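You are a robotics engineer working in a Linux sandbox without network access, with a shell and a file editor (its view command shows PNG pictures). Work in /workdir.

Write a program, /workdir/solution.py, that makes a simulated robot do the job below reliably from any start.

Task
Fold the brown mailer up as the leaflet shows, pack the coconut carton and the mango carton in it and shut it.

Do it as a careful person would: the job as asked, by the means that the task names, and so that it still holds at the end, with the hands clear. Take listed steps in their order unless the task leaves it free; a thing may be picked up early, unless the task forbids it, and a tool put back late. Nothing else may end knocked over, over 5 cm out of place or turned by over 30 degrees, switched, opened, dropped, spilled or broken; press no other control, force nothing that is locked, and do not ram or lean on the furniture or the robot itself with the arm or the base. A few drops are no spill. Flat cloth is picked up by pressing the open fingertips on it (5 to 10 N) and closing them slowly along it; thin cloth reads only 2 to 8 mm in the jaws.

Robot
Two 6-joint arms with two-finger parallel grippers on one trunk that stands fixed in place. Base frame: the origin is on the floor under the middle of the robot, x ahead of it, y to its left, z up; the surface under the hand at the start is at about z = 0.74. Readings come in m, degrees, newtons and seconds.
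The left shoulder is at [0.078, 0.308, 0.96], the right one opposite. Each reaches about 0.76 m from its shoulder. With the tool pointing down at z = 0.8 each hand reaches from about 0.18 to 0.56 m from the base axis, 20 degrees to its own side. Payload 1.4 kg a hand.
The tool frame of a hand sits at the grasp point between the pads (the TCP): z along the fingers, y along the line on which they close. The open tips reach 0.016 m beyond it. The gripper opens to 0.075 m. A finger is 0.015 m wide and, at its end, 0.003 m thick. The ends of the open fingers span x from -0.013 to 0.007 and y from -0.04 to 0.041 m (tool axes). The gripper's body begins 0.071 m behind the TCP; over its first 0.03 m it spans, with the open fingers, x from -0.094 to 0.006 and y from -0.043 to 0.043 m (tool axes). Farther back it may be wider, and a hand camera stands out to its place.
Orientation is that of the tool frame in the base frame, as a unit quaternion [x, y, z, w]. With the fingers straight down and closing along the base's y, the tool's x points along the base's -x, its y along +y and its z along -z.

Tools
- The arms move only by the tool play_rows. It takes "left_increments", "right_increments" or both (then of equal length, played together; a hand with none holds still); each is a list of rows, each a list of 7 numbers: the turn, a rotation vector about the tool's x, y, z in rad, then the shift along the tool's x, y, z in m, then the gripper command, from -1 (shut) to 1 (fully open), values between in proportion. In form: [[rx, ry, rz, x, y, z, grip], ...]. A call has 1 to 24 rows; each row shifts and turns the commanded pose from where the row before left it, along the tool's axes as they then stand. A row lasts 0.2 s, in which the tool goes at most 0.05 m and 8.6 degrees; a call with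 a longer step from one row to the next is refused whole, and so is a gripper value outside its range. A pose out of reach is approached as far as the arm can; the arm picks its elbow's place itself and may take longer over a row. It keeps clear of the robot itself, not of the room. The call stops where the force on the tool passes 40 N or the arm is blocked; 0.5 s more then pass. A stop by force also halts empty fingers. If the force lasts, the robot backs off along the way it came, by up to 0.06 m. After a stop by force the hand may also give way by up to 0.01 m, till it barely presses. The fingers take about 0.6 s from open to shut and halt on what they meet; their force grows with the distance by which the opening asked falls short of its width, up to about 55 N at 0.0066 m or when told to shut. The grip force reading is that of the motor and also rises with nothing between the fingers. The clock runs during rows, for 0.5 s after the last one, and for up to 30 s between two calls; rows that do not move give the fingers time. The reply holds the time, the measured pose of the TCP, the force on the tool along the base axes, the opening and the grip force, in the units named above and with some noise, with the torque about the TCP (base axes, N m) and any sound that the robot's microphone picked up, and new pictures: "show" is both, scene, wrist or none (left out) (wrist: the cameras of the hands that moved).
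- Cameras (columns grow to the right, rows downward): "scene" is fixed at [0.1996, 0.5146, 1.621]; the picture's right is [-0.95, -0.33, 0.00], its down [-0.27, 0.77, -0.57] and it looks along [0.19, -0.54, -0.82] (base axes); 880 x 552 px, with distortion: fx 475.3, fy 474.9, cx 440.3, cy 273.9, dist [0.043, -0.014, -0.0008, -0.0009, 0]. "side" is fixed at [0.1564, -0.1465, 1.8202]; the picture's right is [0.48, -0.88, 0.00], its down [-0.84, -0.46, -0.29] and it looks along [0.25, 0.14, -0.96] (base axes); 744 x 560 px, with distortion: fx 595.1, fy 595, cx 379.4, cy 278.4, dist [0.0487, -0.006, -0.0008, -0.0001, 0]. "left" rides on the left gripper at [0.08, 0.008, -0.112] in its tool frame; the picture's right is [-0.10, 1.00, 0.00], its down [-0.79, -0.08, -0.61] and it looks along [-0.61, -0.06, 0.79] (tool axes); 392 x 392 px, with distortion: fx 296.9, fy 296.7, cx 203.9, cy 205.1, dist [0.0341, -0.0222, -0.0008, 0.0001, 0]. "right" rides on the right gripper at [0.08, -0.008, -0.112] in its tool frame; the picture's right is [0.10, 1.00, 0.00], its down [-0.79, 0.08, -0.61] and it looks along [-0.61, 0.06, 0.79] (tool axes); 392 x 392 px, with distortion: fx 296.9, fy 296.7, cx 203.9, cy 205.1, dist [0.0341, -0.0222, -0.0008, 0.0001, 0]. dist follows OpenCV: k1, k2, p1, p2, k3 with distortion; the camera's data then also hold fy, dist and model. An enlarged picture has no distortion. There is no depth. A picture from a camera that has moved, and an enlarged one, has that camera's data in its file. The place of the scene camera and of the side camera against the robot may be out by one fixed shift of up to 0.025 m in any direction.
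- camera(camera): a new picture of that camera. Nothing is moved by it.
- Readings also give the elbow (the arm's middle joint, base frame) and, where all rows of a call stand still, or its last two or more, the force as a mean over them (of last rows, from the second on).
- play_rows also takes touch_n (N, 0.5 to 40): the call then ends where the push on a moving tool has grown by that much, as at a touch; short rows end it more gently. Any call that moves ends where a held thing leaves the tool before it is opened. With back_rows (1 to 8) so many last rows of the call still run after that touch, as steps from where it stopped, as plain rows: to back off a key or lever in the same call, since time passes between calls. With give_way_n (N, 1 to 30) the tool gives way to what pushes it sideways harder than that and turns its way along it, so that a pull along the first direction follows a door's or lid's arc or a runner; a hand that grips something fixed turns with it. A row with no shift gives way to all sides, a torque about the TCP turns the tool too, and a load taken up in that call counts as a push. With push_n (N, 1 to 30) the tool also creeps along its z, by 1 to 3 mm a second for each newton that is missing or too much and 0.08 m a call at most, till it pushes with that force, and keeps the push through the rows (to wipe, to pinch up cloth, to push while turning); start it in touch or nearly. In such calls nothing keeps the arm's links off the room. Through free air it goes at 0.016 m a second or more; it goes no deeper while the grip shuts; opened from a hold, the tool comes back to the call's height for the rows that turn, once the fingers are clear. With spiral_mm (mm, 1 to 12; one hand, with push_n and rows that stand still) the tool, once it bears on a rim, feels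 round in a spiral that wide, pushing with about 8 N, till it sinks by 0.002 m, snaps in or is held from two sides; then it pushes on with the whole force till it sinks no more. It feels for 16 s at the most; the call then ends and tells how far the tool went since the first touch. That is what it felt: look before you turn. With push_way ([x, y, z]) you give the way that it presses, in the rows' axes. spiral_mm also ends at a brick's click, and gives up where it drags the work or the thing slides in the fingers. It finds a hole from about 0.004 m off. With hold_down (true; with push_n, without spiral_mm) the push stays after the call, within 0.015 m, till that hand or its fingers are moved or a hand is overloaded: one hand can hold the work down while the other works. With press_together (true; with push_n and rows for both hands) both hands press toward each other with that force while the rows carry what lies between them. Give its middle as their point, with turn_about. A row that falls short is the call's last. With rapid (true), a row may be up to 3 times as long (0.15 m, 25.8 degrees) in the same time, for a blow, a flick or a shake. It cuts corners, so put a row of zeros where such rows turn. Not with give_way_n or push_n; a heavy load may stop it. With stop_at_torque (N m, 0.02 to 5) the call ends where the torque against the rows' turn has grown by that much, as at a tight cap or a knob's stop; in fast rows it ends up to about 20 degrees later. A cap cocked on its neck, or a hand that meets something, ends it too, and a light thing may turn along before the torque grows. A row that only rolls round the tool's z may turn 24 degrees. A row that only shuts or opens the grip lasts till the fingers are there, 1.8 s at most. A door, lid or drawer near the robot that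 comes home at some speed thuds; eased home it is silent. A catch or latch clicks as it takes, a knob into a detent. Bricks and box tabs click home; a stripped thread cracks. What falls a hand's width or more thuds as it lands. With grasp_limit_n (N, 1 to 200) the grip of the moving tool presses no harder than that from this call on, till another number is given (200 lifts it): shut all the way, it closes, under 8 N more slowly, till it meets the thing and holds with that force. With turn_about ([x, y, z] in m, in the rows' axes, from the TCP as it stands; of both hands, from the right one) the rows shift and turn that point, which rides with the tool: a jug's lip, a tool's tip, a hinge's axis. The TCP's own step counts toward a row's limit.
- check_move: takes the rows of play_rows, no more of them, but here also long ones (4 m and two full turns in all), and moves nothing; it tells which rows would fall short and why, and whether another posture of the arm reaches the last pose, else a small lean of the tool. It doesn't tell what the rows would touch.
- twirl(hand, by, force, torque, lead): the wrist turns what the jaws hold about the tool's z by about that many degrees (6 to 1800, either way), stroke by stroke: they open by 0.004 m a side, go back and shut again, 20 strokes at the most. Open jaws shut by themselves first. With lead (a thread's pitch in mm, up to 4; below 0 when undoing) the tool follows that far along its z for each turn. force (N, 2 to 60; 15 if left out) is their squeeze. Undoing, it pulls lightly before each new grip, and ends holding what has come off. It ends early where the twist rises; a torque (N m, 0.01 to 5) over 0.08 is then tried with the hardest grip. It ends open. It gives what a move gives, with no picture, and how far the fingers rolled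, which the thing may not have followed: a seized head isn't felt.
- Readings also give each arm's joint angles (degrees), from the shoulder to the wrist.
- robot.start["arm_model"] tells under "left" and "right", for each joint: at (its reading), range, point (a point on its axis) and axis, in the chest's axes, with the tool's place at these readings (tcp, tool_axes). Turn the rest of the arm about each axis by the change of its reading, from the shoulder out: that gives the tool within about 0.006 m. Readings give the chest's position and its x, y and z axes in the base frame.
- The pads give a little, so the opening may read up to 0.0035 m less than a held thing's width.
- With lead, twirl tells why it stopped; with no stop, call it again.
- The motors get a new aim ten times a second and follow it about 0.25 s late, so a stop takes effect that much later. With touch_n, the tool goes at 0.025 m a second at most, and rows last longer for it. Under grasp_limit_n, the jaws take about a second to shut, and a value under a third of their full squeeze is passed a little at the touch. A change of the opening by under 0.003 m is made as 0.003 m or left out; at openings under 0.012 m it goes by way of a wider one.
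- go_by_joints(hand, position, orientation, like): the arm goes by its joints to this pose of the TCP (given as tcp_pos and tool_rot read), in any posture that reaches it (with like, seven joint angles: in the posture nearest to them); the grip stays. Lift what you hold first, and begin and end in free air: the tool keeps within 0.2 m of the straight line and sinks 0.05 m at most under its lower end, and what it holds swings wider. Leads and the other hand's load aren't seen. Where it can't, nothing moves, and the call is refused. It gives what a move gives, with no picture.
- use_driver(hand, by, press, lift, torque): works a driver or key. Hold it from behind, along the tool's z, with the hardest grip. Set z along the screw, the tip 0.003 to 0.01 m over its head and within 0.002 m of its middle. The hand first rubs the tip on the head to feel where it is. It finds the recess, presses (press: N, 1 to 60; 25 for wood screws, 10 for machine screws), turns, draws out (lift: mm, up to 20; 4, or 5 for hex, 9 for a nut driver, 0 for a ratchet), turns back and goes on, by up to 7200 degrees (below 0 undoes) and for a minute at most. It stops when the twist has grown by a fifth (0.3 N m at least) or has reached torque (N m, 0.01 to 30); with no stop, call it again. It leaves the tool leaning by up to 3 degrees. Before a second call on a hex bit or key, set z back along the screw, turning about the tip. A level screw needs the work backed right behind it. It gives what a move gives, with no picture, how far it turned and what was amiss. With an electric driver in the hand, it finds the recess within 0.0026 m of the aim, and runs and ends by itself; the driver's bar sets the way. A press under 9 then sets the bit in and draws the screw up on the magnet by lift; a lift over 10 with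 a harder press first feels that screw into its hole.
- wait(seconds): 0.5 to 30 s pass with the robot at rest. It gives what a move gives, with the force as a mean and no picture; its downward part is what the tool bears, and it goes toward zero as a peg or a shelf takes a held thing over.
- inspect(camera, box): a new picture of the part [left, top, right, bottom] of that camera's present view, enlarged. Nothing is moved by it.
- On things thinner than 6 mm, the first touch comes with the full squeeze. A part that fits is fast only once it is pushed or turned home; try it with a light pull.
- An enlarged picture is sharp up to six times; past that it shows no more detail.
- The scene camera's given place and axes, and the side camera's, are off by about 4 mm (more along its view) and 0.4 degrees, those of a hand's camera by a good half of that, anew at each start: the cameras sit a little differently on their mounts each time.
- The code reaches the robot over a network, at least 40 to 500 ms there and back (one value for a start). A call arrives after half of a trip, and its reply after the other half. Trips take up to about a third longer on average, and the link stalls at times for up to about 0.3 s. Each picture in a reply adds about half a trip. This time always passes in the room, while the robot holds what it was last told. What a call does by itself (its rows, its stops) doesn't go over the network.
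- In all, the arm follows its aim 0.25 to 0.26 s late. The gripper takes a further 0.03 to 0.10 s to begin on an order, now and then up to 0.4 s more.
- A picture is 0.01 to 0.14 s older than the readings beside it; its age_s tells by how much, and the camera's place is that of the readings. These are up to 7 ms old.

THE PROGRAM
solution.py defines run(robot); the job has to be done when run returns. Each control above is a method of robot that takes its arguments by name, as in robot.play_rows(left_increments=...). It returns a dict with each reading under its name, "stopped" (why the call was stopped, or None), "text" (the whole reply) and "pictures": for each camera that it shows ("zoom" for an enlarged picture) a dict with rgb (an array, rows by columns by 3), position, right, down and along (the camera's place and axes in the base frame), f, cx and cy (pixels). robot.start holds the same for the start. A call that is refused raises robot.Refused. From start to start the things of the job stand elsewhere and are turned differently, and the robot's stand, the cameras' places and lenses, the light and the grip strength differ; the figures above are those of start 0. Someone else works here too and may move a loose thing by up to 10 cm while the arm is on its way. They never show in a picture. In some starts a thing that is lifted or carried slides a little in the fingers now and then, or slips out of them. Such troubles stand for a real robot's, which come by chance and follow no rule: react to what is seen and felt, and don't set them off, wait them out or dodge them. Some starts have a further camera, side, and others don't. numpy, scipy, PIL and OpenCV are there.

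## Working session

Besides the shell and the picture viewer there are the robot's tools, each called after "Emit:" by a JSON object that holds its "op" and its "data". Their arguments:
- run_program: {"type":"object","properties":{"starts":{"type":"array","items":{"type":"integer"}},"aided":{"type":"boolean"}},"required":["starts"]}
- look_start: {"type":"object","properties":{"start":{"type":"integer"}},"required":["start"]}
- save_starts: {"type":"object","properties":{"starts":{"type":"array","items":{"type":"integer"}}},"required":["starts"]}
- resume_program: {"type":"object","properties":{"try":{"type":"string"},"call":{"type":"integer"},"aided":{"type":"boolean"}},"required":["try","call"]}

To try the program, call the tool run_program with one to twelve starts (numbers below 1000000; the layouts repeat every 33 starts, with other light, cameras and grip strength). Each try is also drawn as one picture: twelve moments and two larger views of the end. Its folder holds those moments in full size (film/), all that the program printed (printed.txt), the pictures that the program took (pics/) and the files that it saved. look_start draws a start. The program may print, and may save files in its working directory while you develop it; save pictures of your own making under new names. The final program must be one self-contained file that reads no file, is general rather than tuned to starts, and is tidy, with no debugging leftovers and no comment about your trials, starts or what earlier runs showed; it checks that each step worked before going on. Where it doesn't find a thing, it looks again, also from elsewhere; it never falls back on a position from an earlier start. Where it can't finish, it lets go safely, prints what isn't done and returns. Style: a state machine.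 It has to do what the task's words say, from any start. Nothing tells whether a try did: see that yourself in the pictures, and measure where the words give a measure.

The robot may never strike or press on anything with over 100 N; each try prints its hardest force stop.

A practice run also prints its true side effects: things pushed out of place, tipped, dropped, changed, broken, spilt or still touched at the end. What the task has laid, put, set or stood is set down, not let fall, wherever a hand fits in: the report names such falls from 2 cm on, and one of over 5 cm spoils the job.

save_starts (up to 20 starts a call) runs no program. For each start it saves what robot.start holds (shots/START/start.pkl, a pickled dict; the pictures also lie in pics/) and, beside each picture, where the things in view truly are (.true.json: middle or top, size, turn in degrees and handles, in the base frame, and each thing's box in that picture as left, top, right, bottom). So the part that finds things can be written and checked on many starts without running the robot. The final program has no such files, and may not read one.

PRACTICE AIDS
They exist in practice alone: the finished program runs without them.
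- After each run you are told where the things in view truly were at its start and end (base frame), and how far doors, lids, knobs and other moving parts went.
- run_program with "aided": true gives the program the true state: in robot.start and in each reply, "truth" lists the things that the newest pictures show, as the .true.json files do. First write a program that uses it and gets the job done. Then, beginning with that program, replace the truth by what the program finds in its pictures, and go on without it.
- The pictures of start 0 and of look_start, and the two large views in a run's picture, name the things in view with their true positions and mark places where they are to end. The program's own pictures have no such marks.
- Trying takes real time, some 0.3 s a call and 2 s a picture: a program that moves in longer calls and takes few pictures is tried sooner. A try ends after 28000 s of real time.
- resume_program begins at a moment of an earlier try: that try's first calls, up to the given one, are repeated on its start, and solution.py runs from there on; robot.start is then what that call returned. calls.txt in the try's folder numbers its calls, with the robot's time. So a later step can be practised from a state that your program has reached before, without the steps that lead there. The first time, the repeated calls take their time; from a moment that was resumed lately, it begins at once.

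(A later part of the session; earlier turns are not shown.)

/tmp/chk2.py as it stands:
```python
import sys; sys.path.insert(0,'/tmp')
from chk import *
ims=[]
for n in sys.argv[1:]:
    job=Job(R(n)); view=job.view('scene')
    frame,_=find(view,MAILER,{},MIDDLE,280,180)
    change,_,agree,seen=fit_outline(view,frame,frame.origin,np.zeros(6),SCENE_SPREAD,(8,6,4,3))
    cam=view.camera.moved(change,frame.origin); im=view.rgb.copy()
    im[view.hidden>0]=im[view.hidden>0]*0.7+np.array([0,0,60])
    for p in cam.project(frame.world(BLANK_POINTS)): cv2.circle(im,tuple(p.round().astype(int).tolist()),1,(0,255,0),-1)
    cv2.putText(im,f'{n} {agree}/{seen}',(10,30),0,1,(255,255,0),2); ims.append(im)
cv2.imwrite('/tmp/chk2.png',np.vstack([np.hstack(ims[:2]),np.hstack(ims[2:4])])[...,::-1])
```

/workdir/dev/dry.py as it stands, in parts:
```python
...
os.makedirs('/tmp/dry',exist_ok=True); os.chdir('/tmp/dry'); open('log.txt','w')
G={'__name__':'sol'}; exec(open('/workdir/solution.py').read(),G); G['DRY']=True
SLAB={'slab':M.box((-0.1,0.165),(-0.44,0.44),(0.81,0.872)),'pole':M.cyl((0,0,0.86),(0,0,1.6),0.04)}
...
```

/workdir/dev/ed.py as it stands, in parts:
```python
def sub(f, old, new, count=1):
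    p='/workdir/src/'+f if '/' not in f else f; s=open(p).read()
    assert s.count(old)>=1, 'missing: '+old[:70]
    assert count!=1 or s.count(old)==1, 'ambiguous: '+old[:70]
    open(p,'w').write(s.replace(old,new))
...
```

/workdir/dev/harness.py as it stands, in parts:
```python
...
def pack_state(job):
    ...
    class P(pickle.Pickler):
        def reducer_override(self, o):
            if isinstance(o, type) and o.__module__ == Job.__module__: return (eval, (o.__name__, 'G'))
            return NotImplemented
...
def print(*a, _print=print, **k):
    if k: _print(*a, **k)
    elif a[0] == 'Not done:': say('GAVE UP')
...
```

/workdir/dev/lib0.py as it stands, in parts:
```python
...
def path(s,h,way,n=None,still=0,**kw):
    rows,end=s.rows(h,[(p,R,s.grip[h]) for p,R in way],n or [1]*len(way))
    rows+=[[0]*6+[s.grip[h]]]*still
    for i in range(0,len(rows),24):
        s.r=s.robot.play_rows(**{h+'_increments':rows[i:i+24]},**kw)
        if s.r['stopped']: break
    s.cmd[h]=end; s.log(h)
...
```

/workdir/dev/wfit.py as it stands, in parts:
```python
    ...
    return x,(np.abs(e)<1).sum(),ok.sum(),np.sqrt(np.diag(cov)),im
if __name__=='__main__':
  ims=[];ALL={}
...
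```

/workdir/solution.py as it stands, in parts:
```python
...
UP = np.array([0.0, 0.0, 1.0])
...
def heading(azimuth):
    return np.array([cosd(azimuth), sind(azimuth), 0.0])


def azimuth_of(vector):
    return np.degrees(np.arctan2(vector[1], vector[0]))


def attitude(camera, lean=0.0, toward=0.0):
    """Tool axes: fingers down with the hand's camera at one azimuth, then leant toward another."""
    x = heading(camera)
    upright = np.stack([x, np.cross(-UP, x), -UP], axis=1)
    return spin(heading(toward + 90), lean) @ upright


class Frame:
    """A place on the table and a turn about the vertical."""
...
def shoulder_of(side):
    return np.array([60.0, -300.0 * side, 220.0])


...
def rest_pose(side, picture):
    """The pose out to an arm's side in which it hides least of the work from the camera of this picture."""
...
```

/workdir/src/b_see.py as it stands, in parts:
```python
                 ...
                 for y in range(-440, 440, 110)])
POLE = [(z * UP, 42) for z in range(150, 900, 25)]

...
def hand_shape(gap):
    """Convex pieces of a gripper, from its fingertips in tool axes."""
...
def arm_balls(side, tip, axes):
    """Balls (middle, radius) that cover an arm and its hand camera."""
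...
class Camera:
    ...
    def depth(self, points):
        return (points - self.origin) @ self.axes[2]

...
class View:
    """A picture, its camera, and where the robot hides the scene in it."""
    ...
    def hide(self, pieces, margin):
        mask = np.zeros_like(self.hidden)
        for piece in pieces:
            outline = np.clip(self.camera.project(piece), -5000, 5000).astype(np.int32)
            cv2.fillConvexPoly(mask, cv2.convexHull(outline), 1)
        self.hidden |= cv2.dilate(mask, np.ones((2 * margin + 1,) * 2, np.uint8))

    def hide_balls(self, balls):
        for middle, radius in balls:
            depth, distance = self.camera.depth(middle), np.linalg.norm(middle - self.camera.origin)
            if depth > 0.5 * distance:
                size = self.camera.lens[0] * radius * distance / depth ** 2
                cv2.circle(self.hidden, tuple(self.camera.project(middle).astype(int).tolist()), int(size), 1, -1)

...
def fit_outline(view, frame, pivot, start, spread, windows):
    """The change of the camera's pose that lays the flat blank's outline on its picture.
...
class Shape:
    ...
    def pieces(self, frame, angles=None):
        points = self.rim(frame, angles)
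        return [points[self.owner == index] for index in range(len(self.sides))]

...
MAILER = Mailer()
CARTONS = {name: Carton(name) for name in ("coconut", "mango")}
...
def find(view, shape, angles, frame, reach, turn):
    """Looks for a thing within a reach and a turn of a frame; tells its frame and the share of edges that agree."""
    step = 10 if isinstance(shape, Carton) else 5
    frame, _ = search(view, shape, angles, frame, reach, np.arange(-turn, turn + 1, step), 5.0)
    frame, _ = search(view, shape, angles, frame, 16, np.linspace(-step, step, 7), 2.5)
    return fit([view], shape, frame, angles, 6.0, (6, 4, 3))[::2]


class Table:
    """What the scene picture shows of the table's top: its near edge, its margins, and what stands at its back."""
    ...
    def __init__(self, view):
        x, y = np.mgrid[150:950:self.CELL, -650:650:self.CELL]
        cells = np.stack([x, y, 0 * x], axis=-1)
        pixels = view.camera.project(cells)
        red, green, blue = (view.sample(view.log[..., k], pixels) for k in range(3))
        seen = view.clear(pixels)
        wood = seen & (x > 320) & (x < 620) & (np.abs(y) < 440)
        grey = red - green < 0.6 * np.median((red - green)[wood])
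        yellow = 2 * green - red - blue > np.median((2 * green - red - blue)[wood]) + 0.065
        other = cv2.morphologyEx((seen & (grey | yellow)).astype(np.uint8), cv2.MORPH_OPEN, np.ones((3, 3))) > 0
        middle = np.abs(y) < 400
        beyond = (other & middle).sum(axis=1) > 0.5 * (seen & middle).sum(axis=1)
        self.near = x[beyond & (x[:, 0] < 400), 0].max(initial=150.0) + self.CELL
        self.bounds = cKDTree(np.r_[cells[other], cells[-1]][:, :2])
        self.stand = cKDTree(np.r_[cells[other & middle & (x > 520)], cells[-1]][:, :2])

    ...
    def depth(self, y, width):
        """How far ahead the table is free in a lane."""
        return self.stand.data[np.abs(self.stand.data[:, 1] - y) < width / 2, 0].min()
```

View /tmp/chk2.png

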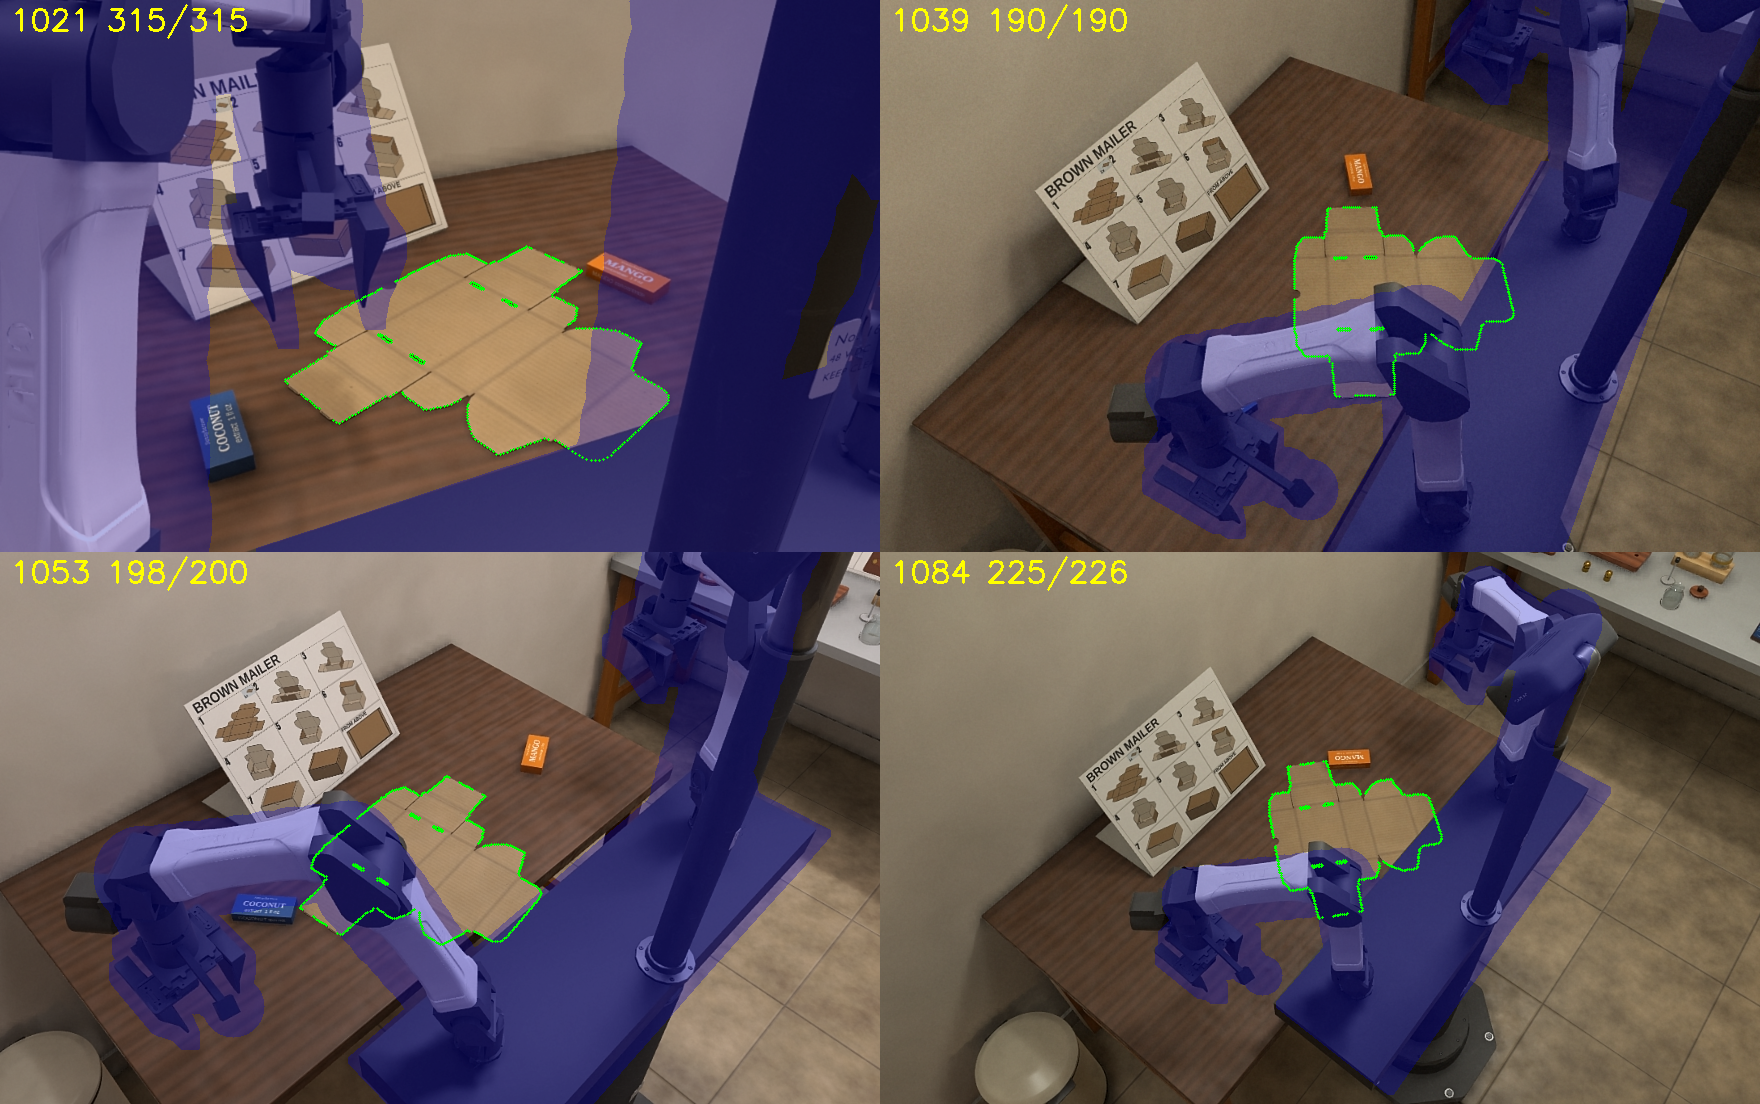

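```bash
cd /workdir && python - <<'E'
import sys; sys.path.insert(0,'dev')
from ed import sub, between
sub('b_see.py','POLE = [(z * UP, 42) for z in range(150, 900, 25)]','POLE = [(np.array([-22, 0, z]), 30) for z in range(150, 900, 20)]')
sub('b_see.py','(other & middle).sum(axis=1) > 0.5 *','(other & middle).sum(axis=1) >= 0.5 *')
E
cat src/*.py > solution.py && python /tmp/chk2.py 1021 1039 1089 1055
cat > /tmp/cmp.py <<'E'
import glob,json,numpy as np,cv2
from multiprocessing import Pool
cv2.setNumThreads(1)
def load(f):
    G={'__name__':'sol'}; exec(open(f).read(),G); return G
OLD,NEW=load('/tmp/solution_087.py'),load('/workdir/solution.py')
def one(d):
    p=sorted(glob.glob(d+'/pics/*_scene.png'))[1]
    pic=json.load(open(p[:-4]+'.json')); pic['rgb']=cv2.imread(p)[...,::-1].copy(); out=[d.split('start')[-1]]
    for G in (OLD,NEW):
        g=type('g',(),{k:staticmethod(v) if callable(v) else v for k,v in G.items() if not k.startswith('__')})
        v=g.View(pic)
        for side in (1,-1):
            tip,axes=g.shoulder_of(side)+260*g.heading(-side*100),g.attitude(180-side*100)
            v.hide_balls(g.arm_balls(side,tip,axes)); v.hide(tip+g.hand_shape(75)@axes.T,8)
        if G is NEW: v.hide(g.SLAB,3); v.hide_balls(g.POLE)
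        try:
            f,_=g.find(v,g.MAILER,{},g.MIDDLE,280,180)
            ch,_,agree,seen=g.fit_outline(v,f,f.origin,np.zeros(6),g.SCENE_SPREAD,(8,6,4,3))
            v.hide(g.MAILER.pieces(f),6)
            for name,sh in g.CARTONS.items():
                c,a=max((g.find(v,sh,{},g.Frame(480,y,0),330,90) for y in(300,-300)),key=lambda e:e[1]); v.hide(sh.pieces(c),6)
            t=g.Table(v); out+=[f'{agree}/{seen} near {t.near:.0f} depth {t.depth(0,160):.0f} |']
        except Exception as e: out+=[repr(e)[:40]]
    out.append([round(abs(g.azimuth_of(g.rest_pose(s,pic).tip-g.shoulder_of(s)))) for s in(1,-1)])
    return out
if __name__=='__main__':
    with Pool(2) as p:
        for r in p.map(one,sorted(glob.glob('/workdir/runs/08[457]_start*'))): print(*r)
E
OMP_NUM_THREADS=1 OPENBLAS_NUM_THREADS=1 python /tmp/cmp.py
```

```text
100 402/410 near 315 depth 800 | 402/410 near 315 depth 800 | [100, 100]
103 410/410 near 195 depth 695 | 410/410 near 195 depth 695 | [100, 100]
106 410/410 near 245 depth 750 | 410/410 near 245 depth 750 | [100, 100]
109 409/410 near 300 depth 810 | 409/410 near 300 depth 810 | [100, 100]
112 382/406 near 190 depth 690 | 369/369 near 185 depth 690 | [100, 100]
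115 382/410 near 200 depth 685 | 382/410 near 200 depth 685 | [100, 100]
118 409/410 near 300 depth 800 | 409/410 near 300 depth 800 | [100, 100]
121 409/410 near 255 depth 780 | 409/410 near 255 depth 780 | [100, 100]
124 394/410 near 185 depth 680 | 394/410 near 185 depth 680 | [100, 100]
127 387/410 near 155 depth 620 | 387/410 near 155 depth 620 | [100, 100]
130 405/410 near 255 depth 695 | 405/410 near 255 depth 695 | [100, 100]
132 410/410 near 195 depth 690 | 410/410 near 195 depth 690 | [100, 100]
200 410/410 near 245 depth 735 | 410/410 near 245 depth 735 | [100, 100]
201 410/410 near 310 depth 810 | 410/410 near 310 depth 810 | [100, 100]
203 409/410 near 250 depth 745 | 409/410 near 250 depth 745 | [100, 100]
204 410/410 near 305 depth 740 | 410/410 near 305 depth 740 | [100, 100]
206 406/410 near 245 depth 715 | 406/410 near 245 depth 715 | [100, 100]
207 410/410 near 255 depth 770 | 410/410 near 255 depth 770 | [100, 100]
209 372/410 near 160 depth 660 | 363/363 near 155 depth 660 | [100, 100]
210 408/410 near 255 depth 755 | 408/410 near 255 depth 755 | [100, 100]
212 410/410 near 240 depth 735 | 410/410 near 240 depth 735 | [100, 100]
213 410/410 near 205 depth 715 | 410/410 near 195 depth 715 | [100, 100]
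215 410/410 near 315 depth 790 | 410/410 near 315 depth 790 | [100, 100]
216 402/410 near 155 depth 620 | 402/410 near 155 depth 620 | [100, 100]
218 410/410 near 245 depth 730 | 410/410 near 245 depth 730 | [100, 100]
219 409/410 near 200 depth 710 | 409/410 near 200 depth 710 | [100, 100]
221 35/154 near 175 depth 935 | 36/124 near 400 depth 935 | [130, 100]
222 410/410 near 255 depth 755 | 410/410 near 255 depth 755 | [100, 100]
224 335/353 near 225 depth 730 | 299/299 near 225 depth 730 | [130, 100]
225 409/410 near 250 depth 760 | 409/410 near 250 depth 760 | [100, 100]
227 410/410 near 300 depth 810 | 410/410 near 300 depth 810 | [100, 100]
228 409/410 near 265 depth 725 | 409/410 near 265 depth 725 | [100, 100]
230 410/410 near 205 depth 710 | 410/410 near 205 depth 710 | [100, 100]
48213 406/410 near 205 depth 700 | 406/410 near 205 depth 700 | [100, 100]
517340 369/369 near 205 depth 710 | 348/349 near 195 depth 710 | [100, 100]
903777 402/410 near 310 depth 755 | 402/410 near 310 depth 755 | [100, 100]
```

View /tmp/chk2.png

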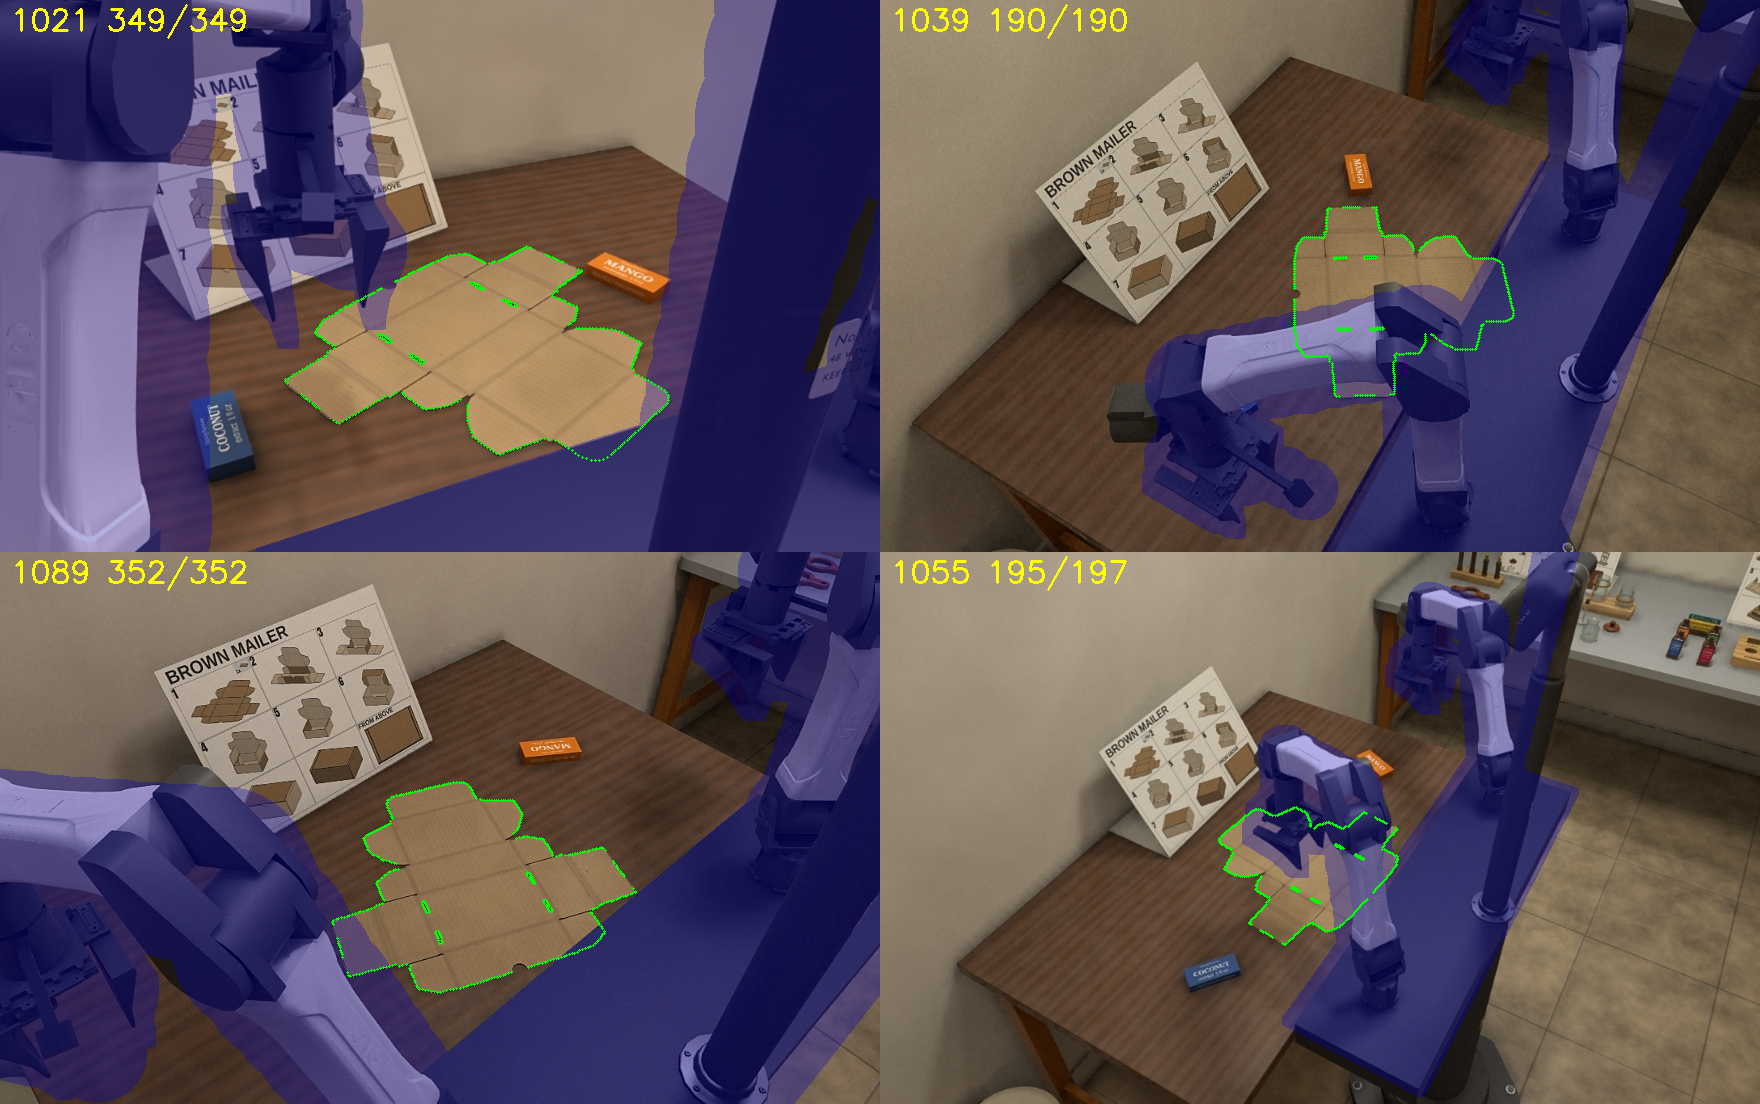

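```bash
cd /workdir && python - <<'E'
import glob,json,numpy as np
for n in range(1000,1100):
    d=json.load(open(f'shots/{n}/pics/000_scene.json')); A=np.array(d['along'])
    az=np.degrees(np.arctan2(abs(A[1]),A[0])); el=np.degrees(np.arcsin(-A[2]))
    if az>120 or el<32.5 or az<47: print(n,n%33,np.round(d['position'],2),round(az),round(el),round(d['f']))
E
awk 'length>120' solution.py | wc -l; python -m pyflakes solution.py 2>&1 | head
```

```text
1018 28 [0.71 0.5  1.62] 132 58 521
1020 30 [ 0.19 -1.04  1.51] 74 32 733
1021 31 [-0.2   0.2   1.32] 22 32 733
1022 32 [-0.02  0.45  1.64] 40 53 662
1029 6 [ 0.05 -0.35  1.68] 47 49 696
1041 18 [0.71 0.49 1.6 ] 131 52 500
1053 30 [-0.26  0.69  1.82] 45 45 733
1089 0 [-0.1   0.46  1.57] 42 44 691
0
python3.13: No module named pyflakes
```

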